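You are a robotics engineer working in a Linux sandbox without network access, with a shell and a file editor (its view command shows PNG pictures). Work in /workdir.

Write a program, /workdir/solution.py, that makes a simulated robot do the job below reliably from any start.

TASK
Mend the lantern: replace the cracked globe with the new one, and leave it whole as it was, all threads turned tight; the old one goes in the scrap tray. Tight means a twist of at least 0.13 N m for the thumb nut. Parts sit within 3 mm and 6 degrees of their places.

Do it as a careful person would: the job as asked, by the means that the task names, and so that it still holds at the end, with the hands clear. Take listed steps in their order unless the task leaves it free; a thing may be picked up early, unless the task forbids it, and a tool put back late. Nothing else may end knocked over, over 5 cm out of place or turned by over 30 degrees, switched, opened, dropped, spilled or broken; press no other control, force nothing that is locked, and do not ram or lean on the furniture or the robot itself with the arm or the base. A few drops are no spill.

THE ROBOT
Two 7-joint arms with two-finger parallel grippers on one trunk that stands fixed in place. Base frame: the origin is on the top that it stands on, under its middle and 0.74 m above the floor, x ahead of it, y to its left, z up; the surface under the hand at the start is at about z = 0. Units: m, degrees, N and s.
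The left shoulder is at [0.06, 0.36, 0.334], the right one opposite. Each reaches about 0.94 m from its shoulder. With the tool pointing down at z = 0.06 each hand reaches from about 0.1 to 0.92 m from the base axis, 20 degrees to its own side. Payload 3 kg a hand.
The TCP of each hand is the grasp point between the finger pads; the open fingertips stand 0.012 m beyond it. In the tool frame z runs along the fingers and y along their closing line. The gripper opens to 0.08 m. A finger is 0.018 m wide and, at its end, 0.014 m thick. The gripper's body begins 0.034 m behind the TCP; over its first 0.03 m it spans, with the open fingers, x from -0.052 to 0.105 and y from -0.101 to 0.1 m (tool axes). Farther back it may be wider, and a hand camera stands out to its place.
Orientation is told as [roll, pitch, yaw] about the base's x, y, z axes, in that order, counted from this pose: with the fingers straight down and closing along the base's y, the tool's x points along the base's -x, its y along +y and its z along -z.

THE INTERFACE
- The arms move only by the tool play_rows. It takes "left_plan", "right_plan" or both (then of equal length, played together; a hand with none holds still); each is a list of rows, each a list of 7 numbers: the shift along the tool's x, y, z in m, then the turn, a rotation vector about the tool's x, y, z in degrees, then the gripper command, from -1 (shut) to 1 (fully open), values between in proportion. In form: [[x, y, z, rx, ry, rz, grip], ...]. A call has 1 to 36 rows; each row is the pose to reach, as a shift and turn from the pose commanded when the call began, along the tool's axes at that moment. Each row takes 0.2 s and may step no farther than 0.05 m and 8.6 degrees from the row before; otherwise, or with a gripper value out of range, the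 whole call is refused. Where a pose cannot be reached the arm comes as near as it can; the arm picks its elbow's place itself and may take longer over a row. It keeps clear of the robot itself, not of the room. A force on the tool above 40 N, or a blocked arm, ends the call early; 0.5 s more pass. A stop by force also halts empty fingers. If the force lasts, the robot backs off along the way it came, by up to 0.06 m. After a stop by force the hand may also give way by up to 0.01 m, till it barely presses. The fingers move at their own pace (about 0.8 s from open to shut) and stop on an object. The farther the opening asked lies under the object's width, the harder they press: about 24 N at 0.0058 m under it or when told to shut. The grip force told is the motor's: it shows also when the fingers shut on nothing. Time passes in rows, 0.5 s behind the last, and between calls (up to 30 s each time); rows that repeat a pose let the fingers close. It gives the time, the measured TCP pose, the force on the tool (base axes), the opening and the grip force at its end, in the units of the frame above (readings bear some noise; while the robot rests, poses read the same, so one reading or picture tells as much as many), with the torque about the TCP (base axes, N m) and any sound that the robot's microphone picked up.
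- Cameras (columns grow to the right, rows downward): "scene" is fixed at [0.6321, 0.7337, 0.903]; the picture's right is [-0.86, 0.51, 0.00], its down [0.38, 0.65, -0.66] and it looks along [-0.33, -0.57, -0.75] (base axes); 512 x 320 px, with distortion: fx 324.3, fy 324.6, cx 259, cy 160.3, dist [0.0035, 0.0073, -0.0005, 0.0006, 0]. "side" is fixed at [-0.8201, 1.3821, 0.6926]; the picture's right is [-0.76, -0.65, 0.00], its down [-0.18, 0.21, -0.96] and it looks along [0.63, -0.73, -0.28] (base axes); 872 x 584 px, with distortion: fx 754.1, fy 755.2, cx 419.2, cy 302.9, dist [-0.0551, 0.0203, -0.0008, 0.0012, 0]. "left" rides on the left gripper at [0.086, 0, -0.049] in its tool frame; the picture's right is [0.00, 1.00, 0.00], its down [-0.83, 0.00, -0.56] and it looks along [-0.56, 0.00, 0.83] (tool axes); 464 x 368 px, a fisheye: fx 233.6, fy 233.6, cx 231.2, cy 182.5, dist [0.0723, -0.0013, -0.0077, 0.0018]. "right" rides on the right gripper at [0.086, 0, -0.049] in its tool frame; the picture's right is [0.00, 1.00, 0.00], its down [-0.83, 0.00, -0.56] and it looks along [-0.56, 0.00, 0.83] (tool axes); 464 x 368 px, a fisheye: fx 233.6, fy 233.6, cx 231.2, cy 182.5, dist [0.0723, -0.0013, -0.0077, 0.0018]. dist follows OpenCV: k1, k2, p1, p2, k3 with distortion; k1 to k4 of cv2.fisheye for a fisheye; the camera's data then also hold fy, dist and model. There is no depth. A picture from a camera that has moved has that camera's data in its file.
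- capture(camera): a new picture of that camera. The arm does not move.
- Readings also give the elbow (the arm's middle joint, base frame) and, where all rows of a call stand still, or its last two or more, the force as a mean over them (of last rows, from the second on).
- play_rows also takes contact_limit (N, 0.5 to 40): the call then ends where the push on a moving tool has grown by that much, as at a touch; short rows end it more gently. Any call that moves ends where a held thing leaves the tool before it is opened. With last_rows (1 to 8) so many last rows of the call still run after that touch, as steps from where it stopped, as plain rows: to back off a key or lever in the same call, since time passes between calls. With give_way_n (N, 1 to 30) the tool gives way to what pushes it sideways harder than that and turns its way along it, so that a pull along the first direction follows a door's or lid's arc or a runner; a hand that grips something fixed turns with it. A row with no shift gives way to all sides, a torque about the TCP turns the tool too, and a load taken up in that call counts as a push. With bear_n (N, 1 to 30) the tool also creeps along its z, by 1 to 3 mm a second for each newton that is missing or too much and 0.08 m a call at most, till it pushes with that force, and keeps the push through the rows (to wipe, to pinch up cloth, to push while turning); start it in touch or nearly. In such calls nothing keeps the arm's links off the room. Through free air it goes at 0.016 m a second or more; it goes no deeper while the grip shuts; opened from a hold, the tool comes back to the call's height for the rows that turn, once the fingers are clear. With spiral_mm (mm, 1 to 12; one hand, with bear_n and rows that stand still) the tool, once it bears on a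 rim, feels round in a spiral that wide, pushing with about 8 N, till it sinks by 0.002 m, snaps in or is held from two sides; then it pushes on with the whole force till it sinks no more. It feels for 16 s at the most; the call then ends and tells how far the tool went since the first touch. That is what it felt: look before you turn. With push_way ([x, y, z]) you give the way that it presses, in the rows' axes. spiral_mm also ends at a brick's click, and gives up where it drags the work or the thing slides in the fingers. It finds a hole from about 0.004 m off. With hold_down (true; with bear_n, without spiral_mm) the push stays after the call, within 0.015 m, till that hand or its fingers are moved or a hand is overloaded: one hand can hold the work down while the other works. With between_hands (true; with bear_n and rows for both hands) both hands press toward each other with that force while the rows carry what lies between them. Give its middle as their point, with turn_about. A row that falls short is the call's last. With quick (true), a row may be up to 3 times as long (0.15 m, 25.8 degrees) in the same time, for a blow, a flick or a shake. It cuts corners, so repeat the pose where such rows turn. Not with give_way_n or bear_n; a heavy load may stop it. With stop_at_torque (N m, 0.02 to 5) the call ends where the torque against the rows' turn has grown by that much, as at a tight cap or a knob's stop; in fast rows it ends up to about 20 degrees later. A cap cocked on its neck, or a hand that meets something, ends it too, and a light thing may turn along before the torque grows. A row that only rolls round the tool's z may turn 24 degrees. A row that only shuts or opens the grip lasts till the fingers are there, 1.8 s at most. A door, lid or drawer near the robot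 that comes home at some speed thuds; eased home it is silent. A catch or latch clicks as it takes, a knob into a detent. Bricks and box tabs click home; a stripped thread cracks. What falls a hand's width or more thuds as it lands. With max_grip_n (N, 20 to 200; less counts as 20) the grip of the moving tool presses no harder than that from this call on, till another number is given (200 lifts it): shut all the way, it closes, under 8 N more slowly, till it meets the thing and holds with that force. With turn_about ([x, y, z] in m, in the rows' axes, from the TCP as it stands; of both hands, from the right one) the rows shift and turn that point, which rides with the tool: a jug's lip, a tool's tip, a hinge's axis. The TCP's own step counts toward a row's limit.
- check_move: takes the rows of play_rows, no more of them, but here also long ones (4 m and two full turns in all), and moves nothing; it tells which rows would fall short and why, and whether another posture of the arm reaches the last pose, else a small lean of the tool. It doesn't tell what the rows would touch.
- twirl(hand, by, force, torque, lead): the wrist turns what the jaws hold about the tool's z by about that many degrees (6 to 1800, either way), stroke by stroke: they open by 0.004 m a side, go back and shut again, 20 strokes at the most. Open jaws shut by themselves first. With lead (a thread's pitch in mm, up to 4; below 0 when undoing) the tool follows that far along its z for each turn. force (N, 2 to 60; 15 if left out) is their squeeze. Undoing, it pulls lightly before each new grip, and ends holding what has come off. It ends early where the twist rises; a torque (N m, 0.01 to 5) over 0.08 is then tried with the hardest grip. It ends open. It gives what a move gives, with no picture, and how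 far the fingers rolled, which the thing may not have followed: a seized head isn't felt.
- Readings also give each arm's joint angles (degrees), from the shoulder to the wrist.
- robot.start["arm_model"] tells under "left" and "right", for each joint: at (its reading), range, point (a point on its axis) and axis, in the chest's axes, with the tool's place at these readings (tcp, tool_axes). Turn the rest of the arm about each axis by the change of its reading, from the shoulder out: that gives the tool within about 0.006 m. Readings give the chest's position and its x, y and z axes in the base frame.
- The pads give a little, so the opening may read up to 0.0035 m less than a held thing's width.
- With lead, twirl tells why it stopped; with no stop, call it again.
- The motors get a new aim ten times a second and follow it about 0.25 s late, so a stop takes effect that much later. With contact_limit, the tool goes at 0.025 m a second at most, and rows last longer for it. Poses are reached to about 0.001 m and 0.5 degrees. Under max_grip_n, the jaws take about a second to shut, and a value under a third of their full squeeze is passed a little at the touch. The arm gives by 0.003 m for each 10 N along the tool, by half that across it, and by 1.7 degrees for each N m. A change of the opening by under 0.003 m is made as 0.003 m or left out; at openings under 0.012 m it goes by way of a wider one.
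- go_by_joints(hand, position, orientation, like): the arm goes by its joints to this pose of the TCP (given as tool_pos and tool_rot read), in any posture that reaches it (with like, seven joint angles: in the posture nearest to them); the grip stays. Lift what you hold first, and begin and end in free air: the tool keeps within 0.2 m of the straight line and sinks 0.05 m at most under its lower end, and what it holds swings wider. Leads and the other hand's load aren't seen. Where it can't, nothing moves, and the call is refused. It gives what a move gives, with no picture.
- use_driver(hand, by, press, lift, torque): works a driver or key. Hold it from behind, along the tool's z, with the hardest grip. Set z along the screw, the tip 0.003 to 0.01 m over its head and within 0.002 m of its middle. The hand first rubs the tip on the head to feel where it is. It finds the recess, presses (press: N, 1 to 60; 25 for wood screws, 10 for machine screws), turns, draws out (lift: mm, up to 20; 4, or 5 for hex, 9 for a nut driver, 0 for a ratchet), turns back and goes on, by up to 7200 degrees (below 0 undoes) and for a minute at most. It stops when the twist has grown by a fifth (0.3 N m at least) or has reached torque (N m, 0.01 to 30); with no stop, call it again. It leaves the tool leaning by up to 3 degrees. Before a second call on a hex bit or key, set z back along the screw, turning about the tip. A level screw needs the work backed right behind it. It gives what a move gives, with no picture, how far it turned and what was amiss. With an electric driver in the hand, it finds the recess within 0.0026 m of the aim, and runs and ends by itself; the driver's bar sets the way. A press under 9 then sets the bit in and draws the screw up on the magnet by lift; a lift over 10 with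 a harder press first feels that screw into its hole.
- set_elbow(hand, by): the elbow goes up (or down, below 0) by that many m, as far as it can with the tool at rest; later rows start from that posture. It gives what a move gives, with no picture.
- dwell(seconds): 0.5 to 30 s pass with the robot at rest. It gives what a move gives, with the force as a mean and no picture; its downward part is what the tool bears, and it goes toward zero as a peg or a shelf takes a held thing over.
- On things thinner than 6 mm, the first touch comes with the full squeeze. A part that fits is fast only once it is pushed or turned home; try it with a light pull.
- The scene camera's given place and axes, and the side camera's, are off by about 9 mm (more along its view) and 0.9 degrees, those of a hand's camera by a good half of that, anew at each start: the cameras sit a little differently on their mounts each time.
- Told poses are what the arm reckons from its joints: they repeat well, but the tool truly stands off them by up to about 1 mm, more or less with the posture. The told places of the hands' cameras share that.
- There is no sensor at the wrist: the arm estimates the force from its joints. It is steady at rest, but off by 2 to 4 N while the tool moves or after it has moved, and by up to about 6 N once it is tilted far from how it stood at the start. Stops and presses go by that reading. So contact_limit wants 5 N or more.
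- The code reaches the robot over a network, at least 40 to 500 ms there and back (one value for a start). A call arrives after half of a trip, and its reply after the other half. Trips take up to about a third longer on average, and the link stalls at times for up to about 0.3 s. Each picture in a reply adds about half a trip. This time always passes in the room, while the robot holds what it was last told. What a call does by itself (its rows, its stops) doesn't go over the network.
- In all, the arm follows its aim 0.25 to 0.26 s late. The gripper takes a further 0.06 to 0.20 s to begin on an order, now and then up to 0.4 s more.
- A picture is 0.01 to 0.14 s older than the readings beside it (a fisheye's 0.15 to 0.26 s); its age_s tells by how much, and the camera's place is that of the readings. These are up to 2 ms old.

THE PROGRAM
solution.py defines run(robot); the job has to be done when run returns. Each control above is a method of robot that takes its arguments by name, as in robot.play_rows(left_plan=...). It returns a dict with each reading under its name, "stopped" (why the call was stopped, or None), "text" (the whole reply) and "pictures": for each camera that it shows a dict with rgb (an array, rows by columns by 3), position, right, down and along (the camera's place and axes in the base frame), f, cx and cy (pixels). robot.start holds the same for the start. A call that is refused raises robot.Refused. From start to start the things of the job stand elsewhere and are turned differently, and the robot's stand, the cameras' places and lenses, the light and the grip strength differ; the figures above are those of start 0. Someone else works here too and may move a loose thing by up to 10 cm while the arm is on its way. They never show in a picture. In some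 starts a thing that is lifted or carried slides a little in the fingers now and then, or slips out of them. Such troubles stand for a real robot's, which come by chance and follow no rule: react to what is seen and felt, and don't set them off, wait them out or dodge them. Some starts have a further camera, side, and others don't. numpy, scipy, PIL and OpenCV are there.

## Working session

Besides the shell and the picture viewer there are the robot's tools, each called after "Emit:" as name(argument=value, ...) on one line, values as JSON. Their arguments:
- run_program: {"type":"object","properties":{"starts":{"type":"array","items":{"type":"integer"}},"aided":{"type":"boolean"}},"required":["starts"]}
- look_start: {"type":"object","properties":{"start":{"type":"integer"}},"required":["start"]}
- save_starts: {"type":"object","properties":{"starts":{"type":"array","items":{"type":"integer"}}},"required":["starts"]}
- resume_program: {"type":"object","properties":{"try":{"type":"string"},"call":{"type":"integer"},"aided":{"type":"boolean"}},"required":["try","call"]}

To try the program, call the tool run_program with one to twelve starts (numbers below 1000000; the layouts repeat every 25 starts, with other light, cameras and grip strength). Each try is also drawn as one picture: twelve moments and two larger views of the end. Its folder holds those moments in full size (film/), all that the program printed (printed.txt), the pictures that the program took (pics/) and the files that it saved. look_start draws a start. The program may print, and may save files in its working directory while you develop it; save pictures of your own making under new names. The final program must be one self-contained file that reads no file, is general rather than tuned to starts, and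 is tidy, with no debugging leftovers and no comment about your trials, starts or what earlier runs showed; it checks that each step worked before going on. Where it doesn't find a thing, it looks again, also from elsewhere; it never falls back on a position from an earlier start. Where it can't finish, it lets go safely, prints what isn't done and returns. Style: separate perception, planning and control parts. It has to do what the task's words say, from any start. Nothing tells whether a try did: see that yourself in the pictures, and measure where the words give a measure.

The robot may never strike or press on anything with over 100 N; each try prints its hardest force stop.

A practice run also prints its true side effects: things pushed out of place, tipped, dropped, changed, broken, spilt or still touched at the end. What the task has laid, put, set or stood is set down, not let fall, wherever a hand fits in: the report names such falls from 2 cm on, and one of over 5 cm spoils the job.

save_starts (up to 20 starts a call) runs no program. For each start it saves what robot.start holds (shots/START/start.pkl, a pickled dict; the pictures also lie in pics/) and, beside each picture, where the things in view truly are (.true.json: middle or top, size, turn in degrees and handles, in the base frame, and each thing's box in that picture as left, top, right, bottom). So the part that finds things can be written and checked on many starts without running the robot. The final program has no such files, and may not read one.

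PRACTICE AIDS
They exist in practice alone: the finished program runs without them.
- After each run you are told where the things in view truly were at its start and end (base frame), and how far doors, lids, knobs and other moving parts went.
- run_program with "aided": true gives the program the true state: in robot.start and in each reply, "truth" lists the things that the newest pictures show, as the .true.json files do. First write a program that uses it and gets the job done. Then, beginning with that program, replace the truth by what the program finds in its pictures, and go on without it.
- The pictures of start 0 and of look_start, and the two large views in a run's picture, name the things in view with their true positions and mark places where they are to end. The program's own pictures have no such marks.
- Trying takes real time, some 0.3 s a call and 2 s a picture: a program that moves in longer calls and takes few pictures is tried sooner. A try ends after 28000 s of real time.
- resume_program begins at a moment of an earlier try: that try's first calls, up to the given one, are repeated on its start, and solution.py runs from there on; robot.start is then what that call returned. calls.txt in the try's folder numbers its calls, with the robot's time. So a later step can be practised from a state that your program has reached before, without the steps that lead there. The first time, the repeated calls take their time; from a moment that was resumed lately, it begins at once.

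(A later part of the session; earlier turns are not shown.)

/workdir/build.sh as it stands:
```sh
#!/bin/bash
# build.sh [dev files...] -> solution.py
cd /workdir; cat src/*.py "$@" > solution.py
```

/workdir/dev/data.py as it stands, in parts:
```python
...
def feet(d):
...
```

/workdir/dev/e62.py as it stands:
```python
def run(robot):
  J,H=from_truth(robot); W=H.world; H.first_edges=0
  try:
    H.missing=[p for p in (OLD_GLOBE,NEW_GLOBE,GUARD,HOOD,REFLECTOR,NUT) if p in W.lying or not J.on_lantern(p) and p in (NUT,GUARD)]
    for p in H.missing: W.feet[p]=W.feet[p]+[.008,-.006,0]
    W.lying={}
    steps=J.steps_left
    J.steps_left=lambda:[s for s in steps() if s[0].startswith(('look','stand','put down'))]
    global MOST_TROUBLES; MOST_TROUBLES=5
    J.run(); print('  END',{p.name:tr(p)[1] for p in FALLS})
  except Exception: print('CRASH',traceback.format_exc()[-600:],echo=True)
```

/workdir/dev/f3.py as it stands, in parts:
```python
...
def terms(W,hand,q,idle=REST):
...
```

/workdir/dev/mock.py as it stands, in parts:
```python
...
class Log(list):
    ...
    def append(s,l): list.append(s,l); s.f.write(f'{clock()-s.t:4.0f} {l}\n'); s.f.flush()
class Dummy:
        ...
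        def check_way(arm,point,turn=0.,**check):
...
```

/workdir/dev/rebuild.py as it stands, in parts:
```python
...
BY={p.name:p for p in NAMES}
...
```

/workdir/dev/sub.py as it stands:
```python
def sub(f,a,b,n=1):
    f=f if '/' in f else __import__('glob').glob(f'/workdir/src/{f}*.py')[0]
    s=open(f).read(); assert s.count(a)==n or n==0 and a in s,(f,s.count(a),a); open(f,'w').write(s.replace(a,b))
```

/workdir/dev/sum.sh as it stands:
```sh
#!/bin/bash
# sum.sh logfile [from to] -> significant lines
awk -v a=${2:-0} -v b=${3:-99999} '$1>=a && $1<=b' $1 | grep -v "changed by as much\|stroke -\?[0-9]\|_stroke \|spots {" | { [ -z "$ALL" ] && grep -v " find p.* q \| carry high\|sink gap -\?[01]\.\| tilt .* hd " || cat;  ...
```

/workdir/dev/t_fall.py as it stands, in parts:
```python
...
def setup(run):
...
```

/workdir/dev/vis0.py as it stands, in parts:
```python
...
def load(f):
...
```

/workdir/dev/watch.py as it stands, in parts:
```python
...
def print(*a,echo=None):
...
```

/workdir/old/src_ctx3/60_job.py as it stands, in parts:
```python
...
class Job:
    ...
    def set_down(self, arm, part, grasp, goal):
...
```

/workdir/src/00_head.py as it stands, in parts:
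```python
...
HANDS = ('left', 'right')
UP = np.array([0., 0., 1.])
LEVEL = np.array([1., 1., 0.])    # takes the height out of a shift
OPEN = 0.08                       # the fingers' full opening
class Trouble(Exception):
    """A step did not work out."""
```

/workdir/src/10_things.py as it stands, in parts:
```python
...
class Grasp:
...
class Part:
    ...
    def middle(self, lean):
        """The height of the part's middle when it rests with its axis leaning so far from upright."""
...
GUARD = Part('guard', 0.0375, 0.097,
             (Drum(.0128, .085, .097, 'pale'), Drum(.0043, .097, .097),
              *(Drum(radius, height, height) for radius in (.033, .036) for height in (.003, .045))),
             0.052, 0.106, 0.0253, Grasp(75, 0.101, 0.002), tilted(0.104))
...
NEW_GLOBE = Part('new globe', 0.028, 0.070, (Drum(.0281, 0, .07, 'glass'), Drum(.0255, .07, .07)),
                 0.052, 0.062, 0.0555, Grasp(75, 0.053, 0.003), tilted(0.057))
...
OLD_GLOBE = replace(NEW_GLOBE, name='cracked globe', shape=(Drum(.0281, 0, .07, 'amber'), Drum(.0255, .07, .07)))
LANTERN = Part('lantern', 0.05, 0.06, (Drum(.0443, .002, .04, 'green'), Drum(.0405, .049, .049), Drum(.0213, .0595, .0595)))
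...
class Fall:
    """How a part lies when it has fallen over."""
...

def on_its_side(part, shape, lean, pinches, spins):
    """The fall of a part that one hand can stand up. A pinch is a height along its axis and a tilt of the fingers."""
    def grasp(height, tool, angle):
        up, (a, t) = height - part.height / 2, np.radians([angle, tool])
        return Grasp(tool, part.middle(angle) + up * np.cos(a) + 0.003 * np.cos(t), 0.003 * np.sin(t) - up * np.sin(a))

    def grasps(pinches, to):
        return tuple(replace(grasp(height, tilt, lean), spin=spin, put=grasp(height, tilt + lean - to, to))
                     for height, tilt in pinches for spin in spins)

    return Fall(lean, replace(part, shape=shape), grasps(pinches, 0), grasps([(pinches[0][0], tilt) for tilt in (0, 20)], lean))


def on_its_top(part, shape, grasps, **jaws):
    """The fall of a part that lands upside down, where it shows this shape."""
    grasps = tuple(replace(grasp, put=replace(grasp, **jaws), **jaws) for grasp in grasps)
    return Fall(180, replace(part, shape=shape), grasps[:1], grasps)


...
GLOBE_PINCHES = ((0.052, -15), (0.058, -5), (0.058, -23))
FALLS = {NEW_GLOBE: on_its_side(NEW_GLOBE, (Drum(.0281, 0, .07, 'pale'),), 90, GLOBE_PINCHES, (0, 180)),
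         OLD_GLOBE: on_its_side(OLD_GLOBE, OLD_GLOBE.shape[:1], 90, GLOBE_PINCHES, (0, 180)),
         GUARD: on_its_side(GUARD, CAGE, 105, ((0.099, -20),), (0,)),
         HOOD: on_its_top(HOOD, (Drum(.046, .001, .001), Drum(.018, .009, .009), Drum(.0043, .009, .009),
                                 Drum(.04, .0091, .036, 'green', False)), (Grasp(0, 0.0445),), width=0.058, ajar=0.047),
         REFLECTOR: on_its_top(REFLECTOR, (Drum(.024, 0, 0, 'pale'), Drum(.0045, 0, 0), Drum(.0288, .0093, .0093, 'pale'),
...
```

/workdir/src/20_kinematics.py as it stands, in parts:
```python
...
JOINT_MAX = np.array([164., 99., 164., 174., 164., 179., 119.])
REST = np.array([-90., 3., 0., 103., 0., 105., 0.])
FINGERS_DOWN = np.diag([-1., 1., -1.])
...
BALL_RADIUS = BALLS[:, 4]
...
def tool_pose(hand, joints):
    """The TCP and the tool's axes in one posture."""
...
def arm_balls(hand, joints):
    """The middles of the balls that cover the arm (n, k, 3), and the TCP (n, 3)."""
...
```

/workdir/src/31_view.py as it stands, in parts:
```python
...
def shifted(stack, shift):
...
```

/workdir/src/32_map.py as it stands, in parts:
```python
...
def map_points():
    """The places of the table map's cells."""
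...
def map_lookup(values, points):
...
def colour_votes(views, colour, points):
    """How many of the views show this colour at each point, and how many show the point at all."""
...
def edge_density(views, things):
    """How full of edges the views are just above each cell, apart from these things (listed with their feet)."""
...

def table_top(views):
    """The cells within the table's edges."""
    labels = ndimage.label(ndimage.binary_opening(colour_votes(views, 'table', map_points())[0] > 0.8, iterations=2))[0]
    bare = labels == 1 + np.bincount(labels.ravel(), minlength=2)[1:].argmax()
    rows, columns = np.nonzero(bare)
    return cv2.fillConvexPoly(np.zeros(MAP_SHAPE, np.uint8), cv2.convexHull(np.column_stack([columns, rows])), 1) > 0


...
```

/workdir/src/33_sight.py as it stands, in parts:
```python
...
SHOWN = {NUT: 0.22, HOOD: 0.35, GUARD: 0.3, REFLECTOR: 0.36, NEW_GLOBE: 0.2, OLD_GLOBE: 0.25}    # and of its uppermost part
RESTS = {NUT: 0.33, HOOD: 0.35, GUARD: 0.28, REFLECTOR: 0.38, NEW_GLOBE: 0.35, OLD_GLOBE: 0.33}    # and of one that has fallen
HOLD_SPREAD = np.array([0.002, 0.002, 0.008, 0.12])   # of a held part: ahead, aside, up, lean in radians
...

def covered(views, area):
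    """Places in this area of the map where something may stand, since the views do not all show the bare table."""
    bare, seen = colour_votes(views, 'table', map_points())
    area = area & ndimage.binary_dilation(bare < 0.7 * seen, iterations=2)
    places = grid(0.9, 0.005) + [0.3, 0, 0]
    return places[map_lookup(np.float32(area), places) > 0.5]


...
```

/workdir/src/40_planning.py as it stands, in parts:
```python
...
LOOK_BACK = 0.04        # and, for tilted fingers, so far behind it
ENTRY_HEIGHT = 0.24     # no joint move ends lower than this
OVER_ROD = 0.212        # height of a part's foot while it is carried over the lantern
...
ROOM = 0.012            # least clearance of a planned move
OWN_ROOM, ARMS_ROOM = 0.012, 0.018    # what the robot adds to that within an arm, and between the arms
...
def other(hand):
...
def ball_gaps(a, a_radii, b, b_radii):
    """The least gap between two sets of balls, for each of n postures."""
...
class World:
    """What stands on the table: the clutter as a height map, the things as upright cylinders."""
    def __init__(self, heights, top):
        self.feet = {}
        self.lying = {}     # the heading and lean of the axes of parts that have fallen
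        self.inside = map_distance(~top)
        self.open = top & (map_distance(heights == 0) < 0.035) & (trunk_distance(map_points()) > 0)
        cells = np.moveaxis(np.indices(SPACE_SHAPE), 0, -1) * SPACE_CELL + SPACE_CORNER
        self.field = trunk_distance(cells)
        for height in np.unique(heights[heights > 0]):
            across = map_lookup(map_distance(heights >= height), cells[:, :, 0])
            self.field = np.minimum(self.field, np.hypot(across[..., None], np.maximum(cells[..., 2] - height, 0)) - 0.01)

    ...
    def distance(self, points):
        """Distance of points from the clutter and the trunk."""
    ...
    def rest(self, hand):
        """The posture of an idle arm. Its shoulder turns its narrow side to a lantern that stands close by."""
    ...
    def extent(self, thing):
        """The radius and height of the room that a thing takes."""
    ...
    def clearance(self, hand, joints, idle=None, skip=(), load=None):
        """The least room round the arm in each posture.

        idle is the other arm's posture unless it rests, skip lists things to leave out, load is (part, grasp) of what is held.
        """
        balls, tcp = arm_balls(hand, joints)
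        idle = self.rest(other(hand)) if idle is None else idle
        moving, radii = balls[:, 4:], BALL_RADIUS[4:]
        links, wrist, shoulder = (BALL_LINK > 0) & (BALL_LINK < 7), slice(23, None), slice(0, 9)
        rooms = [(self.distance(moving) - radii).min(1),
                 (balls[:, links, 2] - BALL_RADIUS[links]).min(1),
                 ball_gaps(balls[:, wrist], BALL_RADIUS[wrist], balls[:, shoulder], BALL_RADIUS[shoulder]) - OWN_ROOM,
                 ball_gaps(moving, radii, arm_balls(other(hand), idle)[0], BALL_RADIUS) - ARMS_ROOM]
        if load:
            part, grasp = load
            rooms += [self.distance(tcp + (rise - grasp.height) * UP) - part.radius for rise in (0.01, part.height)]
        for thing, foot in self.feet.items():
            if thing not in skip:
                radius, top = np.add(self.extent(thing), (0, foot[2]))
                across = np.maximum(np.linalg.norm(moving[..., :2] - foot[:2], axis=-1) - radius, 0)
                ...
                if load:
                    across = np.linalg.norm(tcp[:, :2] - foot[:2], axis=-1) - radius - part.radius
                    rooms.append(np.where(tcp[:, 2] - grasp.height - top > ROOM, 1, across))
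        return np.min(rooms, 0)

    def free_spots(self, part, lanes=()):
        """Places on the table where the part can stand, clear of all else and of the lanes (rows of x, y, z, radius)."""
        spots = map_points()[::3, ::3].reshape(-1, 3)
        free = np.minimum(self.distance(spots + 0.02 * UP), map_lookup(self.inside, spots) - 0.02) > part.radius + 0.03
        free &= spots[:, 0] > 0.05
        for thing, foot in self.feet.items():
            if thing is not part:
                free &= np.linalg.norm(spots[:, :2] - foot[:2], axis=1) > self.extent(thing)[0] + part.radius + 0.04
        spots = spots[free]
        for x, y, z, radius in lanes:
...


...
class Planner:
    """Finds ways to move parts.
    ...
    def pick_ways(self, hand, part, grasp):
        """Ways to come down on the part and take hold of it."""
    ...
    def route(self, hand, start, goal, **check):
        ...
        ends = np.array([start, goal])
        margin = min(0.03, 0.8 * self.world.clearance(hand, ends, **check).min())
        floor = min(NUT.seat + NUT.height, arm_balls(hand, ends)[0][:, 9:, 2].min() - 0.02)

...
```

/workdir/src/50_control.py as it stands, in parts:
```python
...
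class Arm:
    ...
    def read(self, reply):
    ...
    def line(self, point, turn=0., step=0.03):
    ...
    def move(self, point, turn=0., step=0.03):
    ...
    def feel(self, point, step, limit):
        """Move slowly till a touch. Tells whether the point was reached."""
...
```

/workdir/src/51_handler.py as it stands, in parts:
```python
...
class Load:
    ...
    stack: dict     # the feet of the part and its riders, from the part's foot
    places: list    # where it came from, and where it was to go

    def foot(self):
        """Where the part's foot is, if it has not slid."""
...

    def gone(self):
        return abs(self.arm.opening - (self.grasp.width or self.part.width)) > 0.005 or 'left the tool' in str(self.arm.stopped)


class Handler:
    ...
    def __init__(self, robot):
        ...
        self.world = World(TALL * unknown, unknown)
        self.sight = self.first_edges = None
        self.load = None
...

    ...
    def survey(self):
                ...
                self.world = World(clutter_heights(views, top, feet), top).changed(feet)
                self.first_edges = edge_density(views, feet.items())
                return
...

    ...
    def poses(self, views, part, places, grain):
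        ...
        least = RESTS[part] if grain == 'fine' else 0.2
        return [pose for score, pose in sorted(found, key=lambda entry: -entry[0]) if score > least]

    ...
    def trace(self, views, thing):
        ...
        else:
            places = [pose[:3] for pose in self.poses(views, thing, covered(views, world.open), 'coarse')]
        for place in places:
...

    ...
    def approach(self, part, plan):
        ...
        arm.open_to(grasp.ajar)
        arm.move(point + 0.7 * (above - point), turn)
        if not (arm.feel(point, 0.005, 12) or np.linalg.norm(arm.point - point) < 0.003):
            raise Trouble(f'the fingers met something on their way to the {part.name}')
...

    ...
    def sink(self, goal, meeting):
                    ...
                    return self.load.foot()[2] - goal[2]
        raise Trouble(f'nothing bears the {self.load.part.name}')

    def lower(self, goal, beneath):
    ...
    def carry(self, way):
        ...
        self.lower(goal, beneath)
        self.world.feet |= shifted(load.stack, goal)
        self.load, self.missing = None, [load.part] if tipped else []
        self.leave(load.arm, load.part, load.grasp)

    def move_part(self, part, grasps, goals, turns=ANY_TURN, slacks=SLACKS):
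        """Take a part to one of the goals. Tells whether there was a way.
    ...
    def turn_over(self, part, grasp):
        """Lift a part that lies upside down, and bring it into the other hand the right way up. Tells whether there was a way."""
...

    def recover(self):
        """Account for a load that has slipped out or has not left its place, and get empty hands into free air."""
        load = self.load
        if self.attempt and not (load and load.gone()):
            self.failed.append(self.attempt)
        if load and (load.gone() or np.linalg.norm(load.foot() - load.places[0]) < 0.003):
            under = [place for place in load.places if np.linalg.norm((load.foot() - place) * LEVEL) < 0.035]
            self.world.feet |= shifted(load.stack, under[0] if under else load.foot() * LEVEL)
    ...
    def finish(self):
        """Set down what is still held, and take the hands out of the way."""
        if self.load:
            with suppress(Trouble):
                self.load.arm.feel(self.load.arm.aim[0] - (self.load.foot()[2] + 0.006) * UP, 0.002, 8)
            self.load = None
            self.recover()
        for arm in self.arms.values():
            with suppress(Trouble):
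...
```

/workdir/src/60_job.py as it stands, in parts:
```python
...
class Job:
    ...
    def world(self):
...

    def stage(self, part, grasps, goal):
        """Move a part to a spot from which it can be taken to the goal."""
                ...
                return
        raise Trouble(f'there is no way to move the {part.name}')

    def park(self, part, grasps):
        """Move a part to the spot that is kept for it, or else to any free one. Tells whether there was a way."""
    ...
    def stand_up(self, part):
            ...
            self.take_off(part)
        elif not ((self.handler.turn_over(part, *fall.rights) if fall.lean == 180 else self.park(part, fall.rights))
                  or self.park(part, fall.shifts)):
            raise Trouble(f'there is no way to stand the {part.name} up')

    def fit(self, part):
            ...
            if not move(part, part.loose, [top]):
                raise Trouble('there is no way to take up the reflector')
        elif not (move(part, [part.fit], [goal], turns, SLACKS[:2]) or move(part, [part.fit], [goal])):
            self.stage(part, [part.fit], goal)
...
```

```bash
cd /workdir/dev && ls ../runs/044_start119/p07[6-9]* ../runs/044_start119/p128* | xargs -n1 basename | tr '\n' ' '; cp a_.py terms.py; cat > a_.py <<'EOF'
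from terms import *
for n in (77,78,128):
    W,d=world('044_start119',n); q={h:np.array(d['read'][h+'_joint angles']) for h in HANDS}; print(n,W.feet[LANTERN].round(3),{h:q[h].round().tolist() for h in HANDS},W.rest('left').round())
    for h in HANDS:
        for name,j in (('now',q[h]),('rest',W.rest(h))):
            R=terms(W,h,j[None],()); print('  ',h,name,W.clearance(h,j[None],idle=q[other(h)]).round(4),{k:round(float(v[0]),3) for k,v in R.items() if v[0]<.03})
EOF
python3 a_.py; cat ../runs/044_start119/calls.txt | sed -n 530,546p | tr '\n' ';'
```

```text
p076_r_look.pkl p076_r_look.png p077_r_left.pkl p077_r_left.png p078_r_base.pkl p078_r_base.png p079_r_look.pkl p079_r_look.png p128_r_left.pkl p128_r_left.png 77 [0.101 0.196 0.   ] {'left': [-85.0, 3.0, -5.0, 103.0, 1.0, 105.0, -1.0], 'right': [2.0, 42.0, 65.0, 127.0, 49.0, 53.0, 48.0]} [-104.    3.   14.  103.    0.  105.    0.]
   left now [0.076] {}
   left rest [0.0948] {}
   right now [0.0468] {}
   right rest [0.102] {}
78 [0.101 0.195 0.   ] {'left': [-85.0, 3.0, -5.0, 103.0, 1.0, 105.0, -1.0], 'right': [12.0, 36.0, 81.0, 121.0, -42.0, 60.0, -6.0]} [-104.    3.   14.  103.    0.  105.    0.]
   left now [0.0125] {}
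   left rest [0.037] {}
   right now [0.0125] {}
   right rest [0.102] {}
128 [0.103 0.212 0.   ] {'left': [-85.0, 3.0, -6.0, 103.0, 1.0, 105.0, -1.0], 'right': [44.0, 13.0, 44.0, 119.0, -12.0, 52.0, -26.0]} [-106.    3.   16.  103.    0.  105.    0.]
   left now [-0.0033] {}
   left rest [0.024] {}
   right now [-0.0033] {'arms': 0.021}
   right rest [0.102] {}
530 875.8 s play_rows;531 876.4 s capture;532 878.0 s play_rows;533 881.0 s go_by_joints;534 884.7 s go_by_joints;535 888.5 s go_by_joints;536 892.0 s go_by_joints;537 895.6 s go_by_joints;538 899.2 s go_by_joints;539 902.7 s go_by_joints;540 906.5 s go_by_joints;541 910.3 s go_by_joints;542 914.1 s go_by_joints;543 917.6 s go_by_joints;544 919.4 s go_by_joints;545 921.1 s go_by_joints;546 922.8 s go_by_joints;
```

```bash
cd /workdir/dev && cat > a_.py <<'EOF'
from rebuild import *
W=World.__new__(World)
for run in sorted(glob.glob('../runs/044_*')):
    last=None; out=[]
    for f in sorted(glob.glob(run+'/p*.pkl'))[8:]:
        d=pickle.load(open(f,'rb')); W.feet={BY[k]:v for k,v in d['meta']['feet'].items()}; h=other(d['hand']); q=np.array(d['read'][h+'_joint angles'])
        s=(h[0],round(q[0]),round(q[2]),round(W.rest(h)[0]/3)*3)
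        if s!=last and np.abs(q-W.rest(h)).max()>4: out.append(f'{f[-18:-4].split("p")[-1][:3]}{s}'.replace(' ','').replace("'",''))
        last=s
    print(run[-3:],*out[:9])
EOF
python3 a_.py
```

```text
115 009(l,-78,-13,-87) 037(l,-77,-13,-87) 044(l,-78,-13,-87) 048(l,-77,-13,-87) 049(r,-99,9,-90) 064(r,-85,-5,-90) 073(l,-70,-21,-87) 093(l,-69,-21,-87)
116 009(r,-80,-11,-90) 043(r,-77,-14,-90) 048(l,-86,-4,-90)
117 009(l,-80,-10,-90) 028(l,-80,-11,-90)
118 009(l,-113,23,-123) 013(l,-113,23,-126) 014(l,-113,23,-123) 015(l,-113,23,-126) 022(l,-113,22,-126) 037(r,-78,-12,-90) 039(l,-104,14,-126) 042(r,-79,-11,-90) 047(l,-118,27,-126)
119 009(l,-94,4,-102) 014(l,-94,4,-105) 030(l,-94,3,-105) 059(l,-96,6,-102) 060(l,-96,6,-105) 064(r,-78,-12,-90) 074(l,-85,-5,-102) 075(l,-85,-5,-105) 081(l,-85,-6,-105)
120 009(r,-79,-11,-90) 034(l,-76,-15,-90) 043(l,-75,-15,-90) 058(r,-86,-4,-90) 061(r,-86,-5,-90) 071(r,-85,-5,-90)
121 009(r,-98,8,-105) 028(r,-98,8,-108) 038(r,-98,8,-105) 041(r,-98,8,-108) 044(l,-102,12,-90) 057(l,-101,12,-90) 062(r,-102,12,-108) 070(r,-102,12,-105) 076(r,-102,12,-108)
122 009(l,-80,-11,-90) 010(l,-80,-10,-90) 011(l,-80,-11,-90) 043(r,-74,-17,-90) 047(r,-73,-17,-90) 053(l,-85,-5,-90) 060(r,-84,-6,-90)
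123 009(r,-80,-11,-90) 033(l,-85,-5,-90) 043(r,-79,-11,-90) 047(l,-80,-10,-90)
124 009(l,-80,-11,-90) 039(r,-77,-13,-90) 041(r,-77,-14,-90) 067(l,-85,-5,-90) 070(l,-85,-6,-90) 075(l,-84,-6,-90)
126 009(r,-79,-11,-90) 012(l,-86,-4,-90) 041(r,-82,-8,-90) 051(r,-82,-9,-90) 064(l,-79,-12,-90) 078(l,-78,-12,-90)
133 009(l,-71,-19,-75) 069(l,-68,-22,-75) 084(l,-88,-2,-75) 086(l,-87,-2,-75)
```

```bash
cd /workdir/dev && cat > a_.py <<'EOF'
from rebuild import *
for q in ([-90,3,0,103,0,105,0],[-90,13,0,100,0,112,0],[-90,13,0,105,0,118,0],[-90,13,0,110,0,123,0],[-90,13,0,105,0,100,0],[-90,13,0,95,0,108,0]):
  for t in (0,-60,60):
    j=np.array(q,float)+t*np.array([1,0,-1,0,0,0,0]); p,A=tool_pose('right',j); b=arm_balls('right',j[None])[0][0]
    print(q,t,p.round(2),A[:,2].round(2),'ymin',(b[:,1]-BALL_RADIUS).min().round(2),'zmin',(b[9:,2]-BALL_RADIUS[9:]).min().round(2),'x',b[:,0].min().round(2),b[:,0].max().round(2))
EOF
python3 a_.py
```

```text
[-90, 3, 0, 103, 0, 105, 0] 0 [ 0.06 -0.82  0.4 ] [-0.    0.52 -0.86] ymin -1.0 zmin 0.38 x -0.02 0.15
[-90, 3, 0, 103, 0, 105, 0] -60 [ 0.06 -0.82  0.41] [ 0.04  0.49 -0.87] ymin -0.99 zmin 0.39 x -0.03 0.13
[-90, 3, 0, 103, 0, 105, 0] 60 [ 0.06 -0.82  0.41] [-0.04  0.49 -0.87] ymin -0.99 zmin 0.39 x -0.02 0.16
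[-90, 13, 0, 100, 0, 112, 0] 0 [ 0.06 -0.81  0.34] [-0.    0.71 -0.71] ymin -1.04 zmin 0.33 x -0.02 0.15
[-90, 13, 0, 100, 0, 112, 0] -60 [ 0.04 -0.81  0.39] [ 0.16  0.62 -0.77] ymin -1.01 zmin 0.37 x -0.06 0.1
[-90, 13, 0, 100, 0, 112, 0] 60 [ 0.08 -0.81  0.39] [-0.16  0.62 -0.77] ymin -1.01 zmin 0.37 x 0.01 0.2
[-90, 13, 0, 105, 0, 118, 0] 0 [ 0.06 -0.77  0.33] [-0.    0.83 -0.56] ymin -1.02 zmin 0.31 x -0.02 0.15
[-90, 13, 0, 105, 0, 118, 0] -60 [ 0.05 -0.76  0.37] [ 0.13  0.76 -0.64] ymin -1.0 zmin 0.35 x -0.06 0.11
[-90, 13, 0, 105, 0, 118, 0] 60 [ 0.07 -0.76  0.37] [-0.13  0.76 -0.64] ymin -1.0 zmin 0.35 x 0.01 0.2
[-90, 13, 0, 110, 0, 123, 0] 0 [ 0.06 -0.73  0.32] [-0.    0.91 -0.41] ymin -1.0 zmin 0.29 x -0.02 0.15
[-90, 13, 0, 110, 0, 123, 0] -60 [ 0.05 -0.72  0.36] [ 0.11  0.86 -0.5 ] ymin -0.99 zmin 0.34 x -0.06 0.11
[-90, 13, 0, 110, 0, 123, 0] 60 [ 0.07 -0.72  0.36] [-0.11  0.86 -0.5 ] ymin -0.99 zmin 0.34 x -0.0 0.19
[-90, 13, 0, 105, 0, 100, 0] 0 [ 0.06 -0.83  0.3 ] [-0.    0.62 -0.79] ymin -1.03 zmin 0.28 x -0.02 0.15
[-90, 13, 0, 105, 0, 100, 0] -60 [ 0.05 -0.83  0.35] [ 0.17  0.52 -0.84] ymin -1.01 zmin 0.33 x -0.06 0.11
[-90, 13, 0, 105, 0, 100, 0] 60 [ 0.07 -0.83  0.35] [-0.17  0.52 -0.84] ymin -1.01 zmin 0.33 x 0.01 0.2
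[-90, 13, 0, 95, 0, 108, 0] 0 [ 0.06 -0.85  0.36] [-0.    0.59 -0.81] ymin -1.05 zmin 0.35 x -0.02 0.15
[-90, 13, 0, 95, 0, 108, 0] -60 [ 0.04 -0.85  0.42] [ 0.17  0.49 -0.85] ymin -1.02 zmin 0.39 x -0.07 0.1
[-90, 13, 0, 95, 0, 108, 0] 60 [ 0.08 -0.85  0.42] [-0.17  0.49 -0.85] ymin -1.02 zmin 0.39 x 0.02 0.21
```

```bash
cd /workdir && grep -h "fallen.*globe fine" runs/043_*/log.txt | cut -c1-140 | sed 's/  */ /g' | head -20; for p in "new globe 1" "cracked globe 1" "cracked globe 2"; do grep -h "find .* $p shift" runs/044_*/log.txt | sed 's/.* q \([0-9.]*\) .*/\1/' | sort -n | awk -v p="$p" '{a[NR]=$1} END{print p, NR, a[1], a[int(NR*.1)+1], a[int(NR/2)]}'; done; cat dev/z.py | head -20; ls runs/043_*; ls -d runs/03[3-9]* runs/04[0-3]* | tr '\n' ' '
```

```text
new globe 1 46 0.37 0.42 0.62
cracked globe 1 26 0.61 0.61 0.79
cracked globe 2 33 0.6 0.62 0.71
# z.py k R run/pNNN:name ... -> crops around the true place of a part
from data import *
k,R=int(sys.argv[1]),int(sys.argv[2]); ims=[]
for a in sys.argv[3:]:
    f,n=a.split(':'); d=load(glob.glob(f'/workdir/runs/{f}*.pkl')[0]); v=view(d)
    t=next(x for m,x in d['truth'].items() if n in m and 'box' not in m and 'centre' in x); c=np.int32(v.pixels(np.array([t['centre']]))[0]); c=np.clip(c,0,[463,367])
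    im=cv2.copyMakeBorder(d['pic']['rgb'][:,:,::-1],R,R,R,R,0)[c[1]:c[1]+2*R,c[0]:c[0]+2*R]
    im=cv2.resize(im,None,fx=k,fy=k,interpolation=cv2.INTER_CUBIC); cv2.putText(im,f"{f[4:]} {t['tilt']}",(3,14),0,.45,(255,255,0),1); ims.append(im)
C=4; ims+=[0*ims[0]]*(-len(ims)%C); cv2.imwrite('/workdir/pics/m.png',np.vstack([np.hstack(ims[i:i+C]) for i in range(0,len(ims),C)]))
calls.txt
film
film.png
log.txt
p001_r_survey.pkl
p001_r_survey.png
p002_r_survey.pkl
p002_r_survey.png
p003_r_survey.pkl
p003_r_survey.png
p004_r_survey.pkl
p004_r_survey.png
p005_l_survey.pkl
p005_l_survey.png
p006_l_survey.pkl
p006_l_survey.png
p007_l_survey.pkl
p007_l_survey.png
p008_l_survey.pkl
p008_l_survey.png
p009_l_seek.pkl
p009_l_seek.png
p010_l_seek.pkl
p010_l_seek.png
p011_l_seek.pkl
p011_l_seek.png
p012_l_seek.pkl
p012_l_seek.png
p013_l_seek.pkl
p013_l_seek.png
p014_l_seek.pkl
p014_l_seek.png
p015_l_seek.pkl
p015_l_seek.png
p016_l_seek.pkl
p016_l_seek.png
pics
printed.txt
solution.py
runs/033_start0 runs/033_start10 runs/033_start11 runs/033_start12 runs/033_start13 runs/033_start14 runs/033_start2 runs/033_start3 runs/033_start4 runs/033_start5 runs/033_start6 runs/033_start9 runs/034_start11 runs/034_start12 runs/034_start13 runs/034_start14 runs/035_start0 runs/035_start10 runs/035_start11 runs/035_start13 runs/035_start14 runs/035_start4 runs/036_start0 runs/037_start0 runs/038_start4 runs/039_start5 runs/040_start10 runs/041_start6 runs/042_start13 runs/043_start0 
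```

```bash
cd /workdir && cp -r src old/src_ctx7
cd dev && python3 - <<'EOF'
from sub import sub
sub('20','REST = np.array([-90., 3., 0., 103., 0., 105., 0.])','REST = np.array([-90., 11., 0., 99., 0., 116., 0.])')
sub('40','''        margin = min(0.03, 0.8 * self.world.clearance(hand, ends, **check).min())
''','''        room = self.world.clearance(hand, ends, **check).min()
        margin = min(0.03, 0.8 * room, room - 0.002)
''')
# cramped places
sub('40','''        self.lying = {}     # the heading and lean of the axes of parts that have fallen
''','''        self.lying = {}     # the heading and lean of the axes of parts that have fallen
        self.cramped = {}   # for parts that are hemmed in, how far a hand that feels its way may cut into the margins
''')
sub('40','''        rooms = [(self.distance(moving) - radii).min(1),
                 (balls[:, links, 2] - BALL_RADIUS[links]).min(1),
                 ball_gaps(balls[:, wrist], BALL_RADIUS[wrist], balls[:, shoulder], BALL_RADIUS[shoulder]) - OWN_ROOM,
                 ball_gaps(moving, radii, arm_balls(other(hand), idle)[0], BALL_RADIUS) - ARMS_ROOM]
        if load:''','''        own = [(balls[:, links, 2] - BALL_RADIUS[links]).min(1),
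               ball_gaps(balls[:, wrist], BALL_RADIUS[wrist], balls[:, shoulder], BALL_RADIUS[shoulder]) - OWN_ROOM,
               ball_gaps(moving, radii, arm_balls(other(hand), idle)[0], BALL_RADIUS) - ARMS_ROOM]
        rooms = [(self.distance(moving) - radii).min(1)]
        if load:''')
sub('40','''                    rooms.append(np.where(tcp[:, 2] - grasp.height - top > ROOM, 1, across))
        return np.min(rooms, 0)

    def free_spots(self, part, lanes=()):
        """Places on the table where the part can stand, clear of all else and of the lanes (rows of x, y, z, radius)."""
        spots = map_points()[::3, ::3].reshape(-1, 3)
        free = np.minimum(self.distance(spots + 0.02 * UP), map_lookup(self.inside, spots) - 0.02) > part.radius + 0.03
''','''                    rooms.append(np.where(tcp[:, 2] - grasp.height - top > ROOM, 1, across))
        give = sum(cut * ((np.linalg.norm((tcp - self.feet[part]) * LEVEL, axis=1) < 0.09) & (tcp[:, 2] < FEELING_HEIGHT))
                   for part, cut in self.cramped.items() if part in self.feet)
        return np.min([*own, np.min(rooms, 0) + give], 0)

    def free_spots(self, part, lanes=(), spare=0.03):
        """Places on the table where the part can stand, clear of all else and of the lanes (rows of x, y, z, radius)."""
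        spots = map_points()[::3, ::3].reshape(-1, 3)
        free = np.minimum(self.distance(spots + 0.02 * UP), map_lookup(self.inside, spots) - 0.02) > part.radius + spare
''')
sub('40','self.extent(thing)[0] + part.radius + 0.04','self.extent(thing)[0] + part.radius + spare + 0.01')
sub('40','''ENTRY_HEIGHT = 0.24 ''','''FEELING_HEIGHT = 0.075  # below this a hand feels its way to a part
ENTRY_HEIGHT = 0.24 ''')
# falls
s=open('/workdir/src/10_things.py').read()
a=s.index('def on_its_side'); b=s.index('def on_its_top')
s=s[:a]+'''def on_its_side(part, shape, lean, pinches, spins, height, **jaws):
    """The fall of a part that one hand can stand up. A pinch is a height along its axis and a tilt of the fingers.

    With the fingers closing along its axis, at this height over the table, the part can only be shifted.
    """
    def grasp(pinch, tilt, angle):
        up, (a, t) = pinch - part.height / 2, np.radians([angle, tilt])
        return Grasp(tilt, part.middle(angle) + up * np.cos(a) + 0.003 * np.cos(t), 0.003 * np.sin(t) - up * np.sin(a))

    def grasps(to):
        return tuple(replace(grasp(pinch, tilt, lean), spin=spin, put=grasp(pinch, tilt + lean - to, to))
                     for pinch, tilt in pinches for spin in spins)

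    along = (Grasp(tilt, height, **jaws) for tilt in (0, 20, 35))
    along = tuple(replace(grasp, spin=spin, put=grasp) for grasp in along for spin in (-90, 90))
    return Fall(lean, replace(part, shape=shape), grasps(0), grasps(lean)[:len(spins)] + along)


'''+s[b:]
open('/workdir/src/10_things.py','w').write(s)
sub('10','GLOBE_PINCHES, (0, 180)),','GLOBE_PINCHES, (0, 180), 0.052, width=0.069),',2)
sub('10','((0.099, -20),), (0,)),','((0.099, -20),), (0,), 0.066, width=0.003, ajar=0.035),')
# change map
sub('33','''def covered(views, area):
    """Places in this area of the map where something may stand, since the views do not all show the bare table."""
    bare, seen = colour_votes(views, 'table', map_points())
    area = area & ndimage.binary_dilation(bare < 0.7 * seen, iterations=2)
''','''def covered(views, area, before=1.):
    """Places in this area of the map where something may have come to stand, since the views show less bare table.

    before is the share of views that showed each cell bare.
    """
    bare, seen = colour_votes(views, 'table', map_points())
    area = area & ndimage.binary_dilation(before * seen - bare > np.maximum(0.3 * before * seen, 0.7), iterations=2)
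''')
sub('32','''def table_top(views):''','''def bare_share(views, feet):
    """The share of the views that show each cell bare, or that would without the things that have these feet."""
    bare, seen = colour_votes(views, 'table', map_points())
    near = [np.linalg.norm((map_points() - foot) * LEVEL, axis=-1) < thing.radius + 0.03 for thing, foot in feet.items()]
    return np.where(np.any(near, 0), 1, bare / (seen + 0.01))


def table_top(views):''')
sub('33','NEW_GLOBE: 0.35, OLD_GLOBE: 0.33}','NEW_GLOBE: 0.35, OLD_GLOBE: 0.4}')
sub('51','self.sight = self.first_edges = None','self.sight = self.first_edges = self.first_bare = None')
sub('51','self.first_edges = edge_density(views, feet.items())','self.first_edges, self.first_bare = edge_density(views, feet.items()), bare_share(views, feet)')
sub('51',"covered(views, world.open), 'coarse')","covered(views, world.open, self.first_bare), 'coarse')")
sub('51','''        return [pose for score, pose in sorted(found, key=lambda entry: -entry[0]) if score > least]''',
'''        found.sort(key=lambda entry: -entry[0] * (0.88 if entry[1][4] > 170 else 1))    # in doubt, it is the right way up
        return [pose for score, pose in found if score > least]''')
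# what is left in the fingers
sub('51','''    places: list    # where it came from, and where it was to go
''','''    places: list    # where it came from, and where it was to go
    lost: bool = False
''')
sub('51','''        return abs(self.arm.opening - (self.grasp.width or self.part.width)) > 0.005 or 'left the tool' in str(self.arm.stopped)
''','''        """Whether the part has left the fingers, or that place of it where they held it."""
        width = self.grasp.width or self.part.width
        self.lost |= abs(self.arm.opening - width) > min(0.005, 0.7 * width) or 'left the tool' in str(self.arm.stopped)
        return self.lost
''')
sub('51','''        raise Trouble(f'nothing bears the {self.load.part.name}')
''','''        self.load.lost = True
        raise Trouble(f'nothing bears the {self.load.part.name}')
''')
sub('51','''        self.world.feet |= shifted(load.stack, goal)
        self.load, self.missing = None''','''        self.world.feet |= shifted(load.stack, goal)
        self.world.cramped.pop(load.part, None)
        self.load, self.missing = None''')
sub('51','''    def recover(self):
        """Account for a load that has slipped out or has not left its place, and get empty hands into free air."""
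        load = self.load
        if self.attempt and not (load and load.gone()):
            self.failed.append(self.attempt)
        if load and (load.gone() or np.linalg.norm(load.foot() - load.places[0]) < 0.003):
''','''    def set_down(self):
        """Lower whatever is still between the fingers, on the spot, till it touches."""
        arm = self.load.arm
        if 0.002 < arm.opening < OPEN - 0.003:
            with suppress(Trouble):
                arm.feel(arm.aim[0] - (self.load.foot()[2] + 0.006) * UP, 0.002, 8)

    def recover(self):
        """Account for a load that has slipped out or has not left its place, and get empty hands into free air."""
        load = self.load
        if load and load.gone():
            self.set_down()
        elif self.attempt:
            self.failed.append(self.attempt)
        if load and (load.gone() or np.linalg.norm(load.foot() - load.places[0]) < 0.003):
''')
sub('51','''        if self.load:
            with suppress(Trouble):
                self.load.arm.feel(self.load.arm.aim[0] - (self.load.foot()[2] + 0.006) * UP, 0.002, 8)
            self.load = None
            self.recover()
''','''        if self.load:
            self.load.lost = True
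            self.recover()
''')
sub('51','''        arm.move(point + 0.7 * (above - point), turn)
''','''        arm.move(point + (1 if part in self.world.cramped else 0.7) * (above - point), turn)
''')
# job
sub('60','''    def stage(self, part, grasps, goal):''','''    def no_way(self, part):
        """Give up on a part for now. Next time a hand may feel its way closer to what hems it in."""
        self.world.cramped[part] = min(self.world.cramped.get(part, 0) + 0.012, 0.036)
        raise Trouble(f'there is no way to move the {part.name}')

    def stage(self, part, grasps, goal):''')
sub('60','''                return
        raise Trouble(f'there is no way to move the {part.name}')
''','''                return
        self.no_way(part)
''')
sub('60','''        elif not ((self.handler.turn_over(part, *fall.rights) if fall.lean == 180 else self.park(part, fall.rights))
                  or self.park(part, fall.shifts)):
            raise Trouble(f'there is no way to stand the {part.name} up')
''','''        elif not ((self.handler.turn_over(part, *fall.rights) if fall.lean == 180 else self.park(part, fall.rights))
                  or any(self.handler.move_part(part, fall.shifts, self.world.free_spots(part, spare=spare)) for spare in (0.1, 0.05))):
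            self.no_way(part)
''')
sub('60','''                raise Trouble('there is no way to take up the reflector')
''','''                self.no_way(part)
''')
EOF
cat > a_.py <<'EOF'
from t_fall import *
for run,ly in (('037_start0',{GUARD:0}),('038_start4',{GUARD:155,NEW_GLOBE:169,OLD_GLOBE:57}),('041_start6',{GUARD:98,NEW_GLOBE:43}),('040_start10',{}),('042_start13',{})):
    H,ds,T=setup(run); W=H.world
    for p,h in ly.items(): W.lying[p]=(h,FALLS[p].lean)
    for p in W.lying:
        if FALLS[p].lean<180 and p not in ly: print(run,p.name,'?',W.lying[p]); continue
        out=[]
        for cut in (0,.012,.024,.036):
            W.cramped={p:cut}; out.append(''.join('.+'[any(len(Planner(W,np.random.default_rng(0),.25).pick_ways(h,p,g)) for h in HANDS)]+' '*(i==len(FALLS[p].rights)-1) for i,g in enumerate(FALLS[p].rights+FALLS[p].shifts)))
        W.cramped={}; print(run,p.name,W.feet[p].round(2),out,flush=True)
EOF
time python3 a_.py
```

```text
037_start0 hood [ 0.21 -0.19  0.  ] ['+ +', '+ +', '+ +', '+ +']
037_start0 guard [ 0.53 -0.02  0.  ] ['. .......', '. .+++.+.', '. .+++.+.', '. .+++.+.']
037_start0 reflector [0.32 0.08 0.  ] ['+ ++++', '+ ++++', '+ ++++', '+ ++++']
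038_start4 thumb nut [ 0.22 -0.12  0.  ] ['. ....', '. ....', '+ ++..', '+ ++++']
038_start4 guard [ 0.3  -0.06  0.  ] ['. .++++++', '. .++++++', '. .++++++', '. .++++++']
038_start4 reflector [-0.01 -0.24  0.  ] ['. ....', '. ..+.', '. ..++', '. ..++']
038_start4 new globe [0.33 0.4  0.  ] ['...... ........', '...... ........', '...... ........', '...... ........']
038_start4 cracked globe [ 0.14 -0.2   0.  ] ['+.+... +.......', '+.+.+. +.......', '+.+.+. +.......', '+.+.+. +.......']
041_start6 thumb nut [0.52 0.06 0.  ] ['. ....', '. ....', '. ....', '. ....']
041_start6 guard [ 0.49 -0.07  0.  ] ['. .......', '. .......', '. ..++.+.', '. ..++.+.']
041_start6 new globe [0.47 0.02 0.  ] ['...... ........', '...... ....+.+.', '...... ....+.+.', '...... ....+.+.']
040_start10 hood [-0.07  0.18  0.  ] ['. .', '. .', '+ +', '+ +']
040_start10 guard ? (0, 105)
042_start13 thumb nut [0.23 0.04 0.  ] ['+ ++++', '+ ++++', '+ ++++', '+ ++++']
042_start13 hood [0.47 0.03 0.  ] ['. .', '. .', '. .', '. .']
real	0m25.574s
user	0m25.578s
sys	0m0.123s
```

```bash
cd /workdir/dev && python3 - <<'EOF'
from sub import sub
sub('40','''FEELING_HEIGHT = 0.075  # below this a hand feels its way to a part
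''','''FEELING_HEIGHT = 0.2    # below this a hand may feel its way to a part that is hemmed in
''')
sub('40',"ways['high'] | bool(grasp.put)","ways['high'] | bool(grasp.put or part in self.world.cramped)")
sub('51','''        """Move the tool along a straight line."""
        self.check_way(arm, point, turn, **check)
        arm.move(point, turn, step)
''','''        """Move the tool along a straight line. While a part is hemmed in, the hand feels its way down."""
        self.check_way(arm, point, turn, **check)
        if self.world.cramped and point[2] < arm.point[2] - 0.01 and not arm.feel(point, 0.005, 12):
            raise Trouble(f'the {arm.hand} hand met something')
        arm.move(point, turn, step)
''')
sub('51','''        arm.move(point + (1 if part in self.world.cramped else 0.7) * (above - point), turn)
''','''        arm.move(point + (1 if self.world.cramped else 0.7) * (above - point), turn)
''')
EOF
time python3 a_.py
```

```text
037_start0 hood [ 0.21 -0.19  0.  ] ['+ +', '+ +', '+ +', '+ +']
037_start0 guard [ 0.53 -0.02  0.  ] ['. .......', '. .+++.+.', '. .+++.+.', '. .+++++.']
037_start0 reflector [0.32 0.08 0.  ] ['+ ++++', '+ ++++', '+ ++++', '+ ++++']
038_start4 thumb nut [ 0.22 -0.12  0.  ] ['. ....', '. ....', '+ ++..', '+ ++++']
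038_start4 guard [ 0.3  -0.06  0.  ] ['. .++++++', '. .++++++', '. .++++++', '+ +++++++']
038_start4 reflector [-0.01 -0.24  0.  ] ['. ....', '. ..++', '. ..++', '. ..++']
038_start4 new globe [0.33 0.4  0.  ] ['...... ........', '...... ........', '...... ........', '...... ........']
038_start4 cracked globe [ 0.14 -0.2   0.  ] ['+.+... +.......', '+.+.+. +.....+.', '+.+.+. +.....+.', '+.+.+. +.....+.']
041_start6 thumb nut [0.52 0.06 0.  ] ['. ....', '. ....', '. ...+', '+ ++++']
041_start6 guard [ 0.49 -0.07  0.  ] ['. .......', '. .......', '. ..+++++', '+ +++++++']
041_start6 new globe [0.47 0.02 0.  ] ['...... ........', '...... ....+.+.', '...... ..+++.+.', '+.+... +.++++++']
040_start10 hood [-0.07  0.18  0.  ] ['. .', '. .', '+ +', '+ +']
040_start10 guard ? (0, 105)
042_start13 thumb nut [0.23 0.04 0.  ] ['+ ++++', '+ ++++', '+ ++++', '+ ++++']
042_start13 hood [0.47 0.03 0.  ] ['. .', '. .', '. .', '+ +']
real	0m26.364s
user	0m26.461s
sys	0m0.096s
```

```bash
cd /workdir && sed -i 's/H.first_edges=0$/H.first_edges=0; H.first_bare=1./; s/MOST_TROUBLES=5/MOST_TROUBLES=10/' dev/e62.py && ./build.sh dev/watch.py dev/fall.py dev/e62.py && python3 -c "exec(open('solution.py').read())"
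```

```text
(no output)
```

Emit:
resume_program(try="033_start0", call=295, aided=true)

```text
start 0: the program ran to its end; ended at 1127 s after 274 calls; force stops 0; side effects: lamp globe old was dropped, not set down; picture: runs/045_start0/film.png
truly, at the start (base frame, m): lantern base middle [0.187, -0.039, 0.095], turned -124.0 degrees; new globe middle [0.224, 0.122, 0.035], turned -163.0 degrees; lantern reflector middle [0.189, -0.037, 0.126], turned -124.0 degrees; wire guard middle [0.189, -0.037, 0.101], turned -124.0 degrees; lantern hood middle [0.189, -0.037, 0.158], turned -124.0 degrees; thumb nut middle [0.189, -0.037, 0.186], turned -124.0 degrees; cracked globe middle [0.189, -0.037, 0.087], turned -124.0 degrees; lamp scrap top [0.339, -0.261, 0.004], turned -59.0 degrees; spare globes box middle [0.6, -0.15, 0.045], turned -89.0 degrees; lamp cells box middle [0.6, -0.39, 0.035], turned -92.0 degrees
truly, at the end (base frame, m): 
50   there is no way to move the guard
67   there is no way on for the guard
110   go_by_joints was refused: it found no way there; nothing moved
134   the fingers did not get the reflector
152   there is no way on for the guard
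175   the fingers did not get the reflector
194   there is no way on for the guard
221   the fingers did not get the reflector
243   there is no way on for the guard
268   the fingers did not get the reflector
274 Not done: stand the guard up; stand the reflector up
274   END {'new globe': 0, 'cracked globe': 0, 'guard': 105, 'hood': 0, 'reflector': 180, 'thumb nut': 0}
```

```bash
cd /workdir && ALL=1 W=170 bash dev/sum.sh runs/045_start0/log.txt 28 176 | grep -v "\[truth\]"
```

```text
 33 570 fallen p010_l_seek guard fine 2 0.14 [0.506, -0.02, -0.0] [-5.0, -0.0] true [0.53, -0.023, 0.035] 105
 33 570 fallen p010_l_seek guard fine 2 0.35 [0.53, -0.023, 0.0] [1.0, 106.0] true [0.53, -0.023, 0.035] 105
 33 570 look for the hood
 39 582 fallen p012_l_seek hood fine 2 0.44 [0.208, -0.189, 0.001] [-4.0, 0.0] true [0.21, -0.194, 0.018] 180
 39 582 fallen p012_l_seek hood fine 2 0.81 [0.209, -0.193, -0.001] [-6.0, 180.0] true [0.21, -0.194, 0.018] 180
 39 582 look for the reflector
 45 591 fallen p014_l_seek reflector fine 2 0.51 [0.318, 0.081, 0.003] [-9.0, 0.0] true [0.319, 0.079, 0.011] 180
 45 591 fallen p014_l_seek reflector fine 2 0.67 [0.318, 0.081, 0.001] [-2.0, 180.0] true [0.319, 0.079, 0.011] 180
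 45 591 look for the thumb nut
 50 597 fallen p016_l_seek thumb nut fine 2 0.77 [0.141, 0.063, 0.001] [-8.0, -0.0] true [0.142, 0.061, 0.01] 0
 50 597 fallen p016_l_seek thumb nut fine 2 0.38 [0.142, 0.063, 0.0] [5.0, 180.0] true [0.142, 0.061, 0.01] 0
 50 597 stand the guard up
 50 597 there is no way to move the guard
 50 597 recovered; missing [] load None
 50 597 stand the guard up
 50 597 right tilt 0 hd 91.10803116359824 goal [0.57 0.06 0. ] merit 3.8
 60 622 fallen p017_r_look guard fine 1 0.18 [0.505, -0.027, -0.0] [18.0, -0.0] true [0.53, -0.023, 0.035] 105
 60 622 fallen p017_r_look guard fine 1 0.43 [0.531, -0.025, -0.0] [1.0, 106.0] true [0.53, -0.023, 0.035] 105
 63 631 fallen p018_r_look guard fine 1 0.16 [0.584, -0.072, 0.0] [-295.0, -0.0] true [0.53, -0.023, 0.035] 105
 63 631 fallen p018_r_look guard fine 1 0.52 [0.532, -0.025, 0.001] [2.0, 105.0] true [0.53, -0.023, 0.035] 105
 67 640 there is no way on for the guard
 72 654 recovered; missing ['guard'] load None
 72 654 look for the guard
 77 659 fallen p020_r_seek guard fine 2 0.17 [0.507, -0.028, -0.0] [-16.0, -0.0] true [0.531, -0.023, 0.035] 105
 77 659 fallen p020_r_seek guard fine 2 0.29 [0.533, -0.023, 0.002] [1.0, 106.0] true [0.531, -0.023, 0.035] 105
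 77 659 stand the hood up
 77 659 left tilt 0 hd 195.0 goal False merit 6.1
 86 682 fallen p021_l_look hood fine 1 0.52 [0.207, -0.194, 0.0] [-16.0, 0.0] true [0.21, -0.194, 0.018] 180
 86 682 fallen p021_l_look hood fine 1 1.02 [0.209, -0.194, 0.002] [-1.0, 180.0] true [0.21, -0.194, 0.018] 180
 89 691 fallen p022_l_look hood fine 1 0.34 [0.202, -0.195, 0.001] [-22.0, 0.0] true [0.21, -0.194, 0.018] 180
 89 691 fallen p022_l_look hood fine 1 0.84 [0.209, -0.193, 0.001] [6.0, 180.0] true [0.21, -0.194, 0.018] 180
 110 732 go_by_joints was refused: it found no way there; nothing moved
 110 732 recovered; missing [] load hood
 110 732 put down the hood
 110 732 carry high False turn 120.0 goal [ 0.33 -0.06 0. ]
 115 759 sink gap -0.8 off [0.5, 0.0, -0.8] force [ 0. 1.7 -1.2]
 118 762 find p023_r_left hood 1 shift [2.7, 1.4, -0.0] q 0.81 top 0.81 err [1.7, 1.4]
 119 764 stand the reflector up
 119 764 right tilt 0 hd 300.0 goal False merit 6.5
 126 776 fallen p024_r_look reflector fine 1 0.57 [0.32, 0.082, 0.003] [-6.0, -0.0] true [0.319, 0.079, 0.011] 180
 126 776 fallen p024_r_look reflector fine 1 0.72 [0.32, 0.081, 0.002] [-0.0, 180.0] true [0.319, 0.079, 0.011] 180
 129 785 fallen p025_r_look reflector fine 1 0.44 [0.316, 0.084, -0.001] [6.0, 0.0] true [0.319, 0.079, 0.011] 180
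 129 785 fallen p025_r_look reflector fine 1 0.65 [0.322, 0.077, 0.001] [2.0, 180.0] true [0.319, 0.079, 0.011] 180
 134 794 the fingers did not get the reflector
 137 805 recovered; missing [] load None
 137 805 stand the guard up
 137 805 left tilt 0 hd 90.98594972208627 goal [0.57 0.06 0. ] merit 4.1
 145 824 fallen p026_l_look guard fine 1 0.15 [0.5, -0.027, -0.0] [-8.0, 0.0] true [0.531, -0.023, 0.035] 105
 145 824 fallen p026_l_look guard fine 1 0.40 [0.529, -0.024, -0.0] [1.0, 106.0] true [0.531, -0.023, 0.035] 105
 148 834 fallen p027_l_look guard fine 1 0.17 [0.568, -0.061, 0.001] [-99.0, -0.0] true [0.531, -0.023, 0.035] 105
 148 834 fallen p027_l_look guard fine 1 0.49 [0.53, -0.025, -0.001] [-0.0, 106.0] true [0.531, -0.023, 0.035] 105
 152 843 there is no way on for the guard
 157 856 recovered; missing ['guard'] load None
 157 856 look for the guard
 162 862 fallen p029_l_seek guard fine 2 0.16 [0.505, -0.027, 0.0] [-10.0, -0.0] true [0.531, -0.023, 0.035] 105
 162 862 fallen p029_l_seek guard fine 2 0.33 [0.53, -0.023, 0.001] [1.0, 106.0] true [0.531, -0.023, 0.035] 105
 162 862 stand the reflector up
 162 862 right tilt 0 hd 300.0 goal False merit 6.7
 169 879 fallen p030_r_look reflector fine 1 0.48 [0.322, 0.083, -0.0] [-1.0, 0.0] true [0.321, 0.081, 0.011] 180
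 169 879 fallen p030_r_look reflector fine 1 0.62 [0.322, 0.083, 0.001] [4.0, 180.0] true [0.321, 0.081, 0.011] 180
 172 887 fallen p031_r_look reflector fine 1 0.44 [0.323, 0.086, 0.0] [6.0, 0.0] true [0.321, 0.081, 0.011] 180
 172 887 fallen p031_r_look reflector fine 1 0.62 [0.324, 0.079, 0.001] [-1.0, 180.0] true [0.321, 0.081, 0.011] 180
 175 894 the fingers did not get the reflector
```

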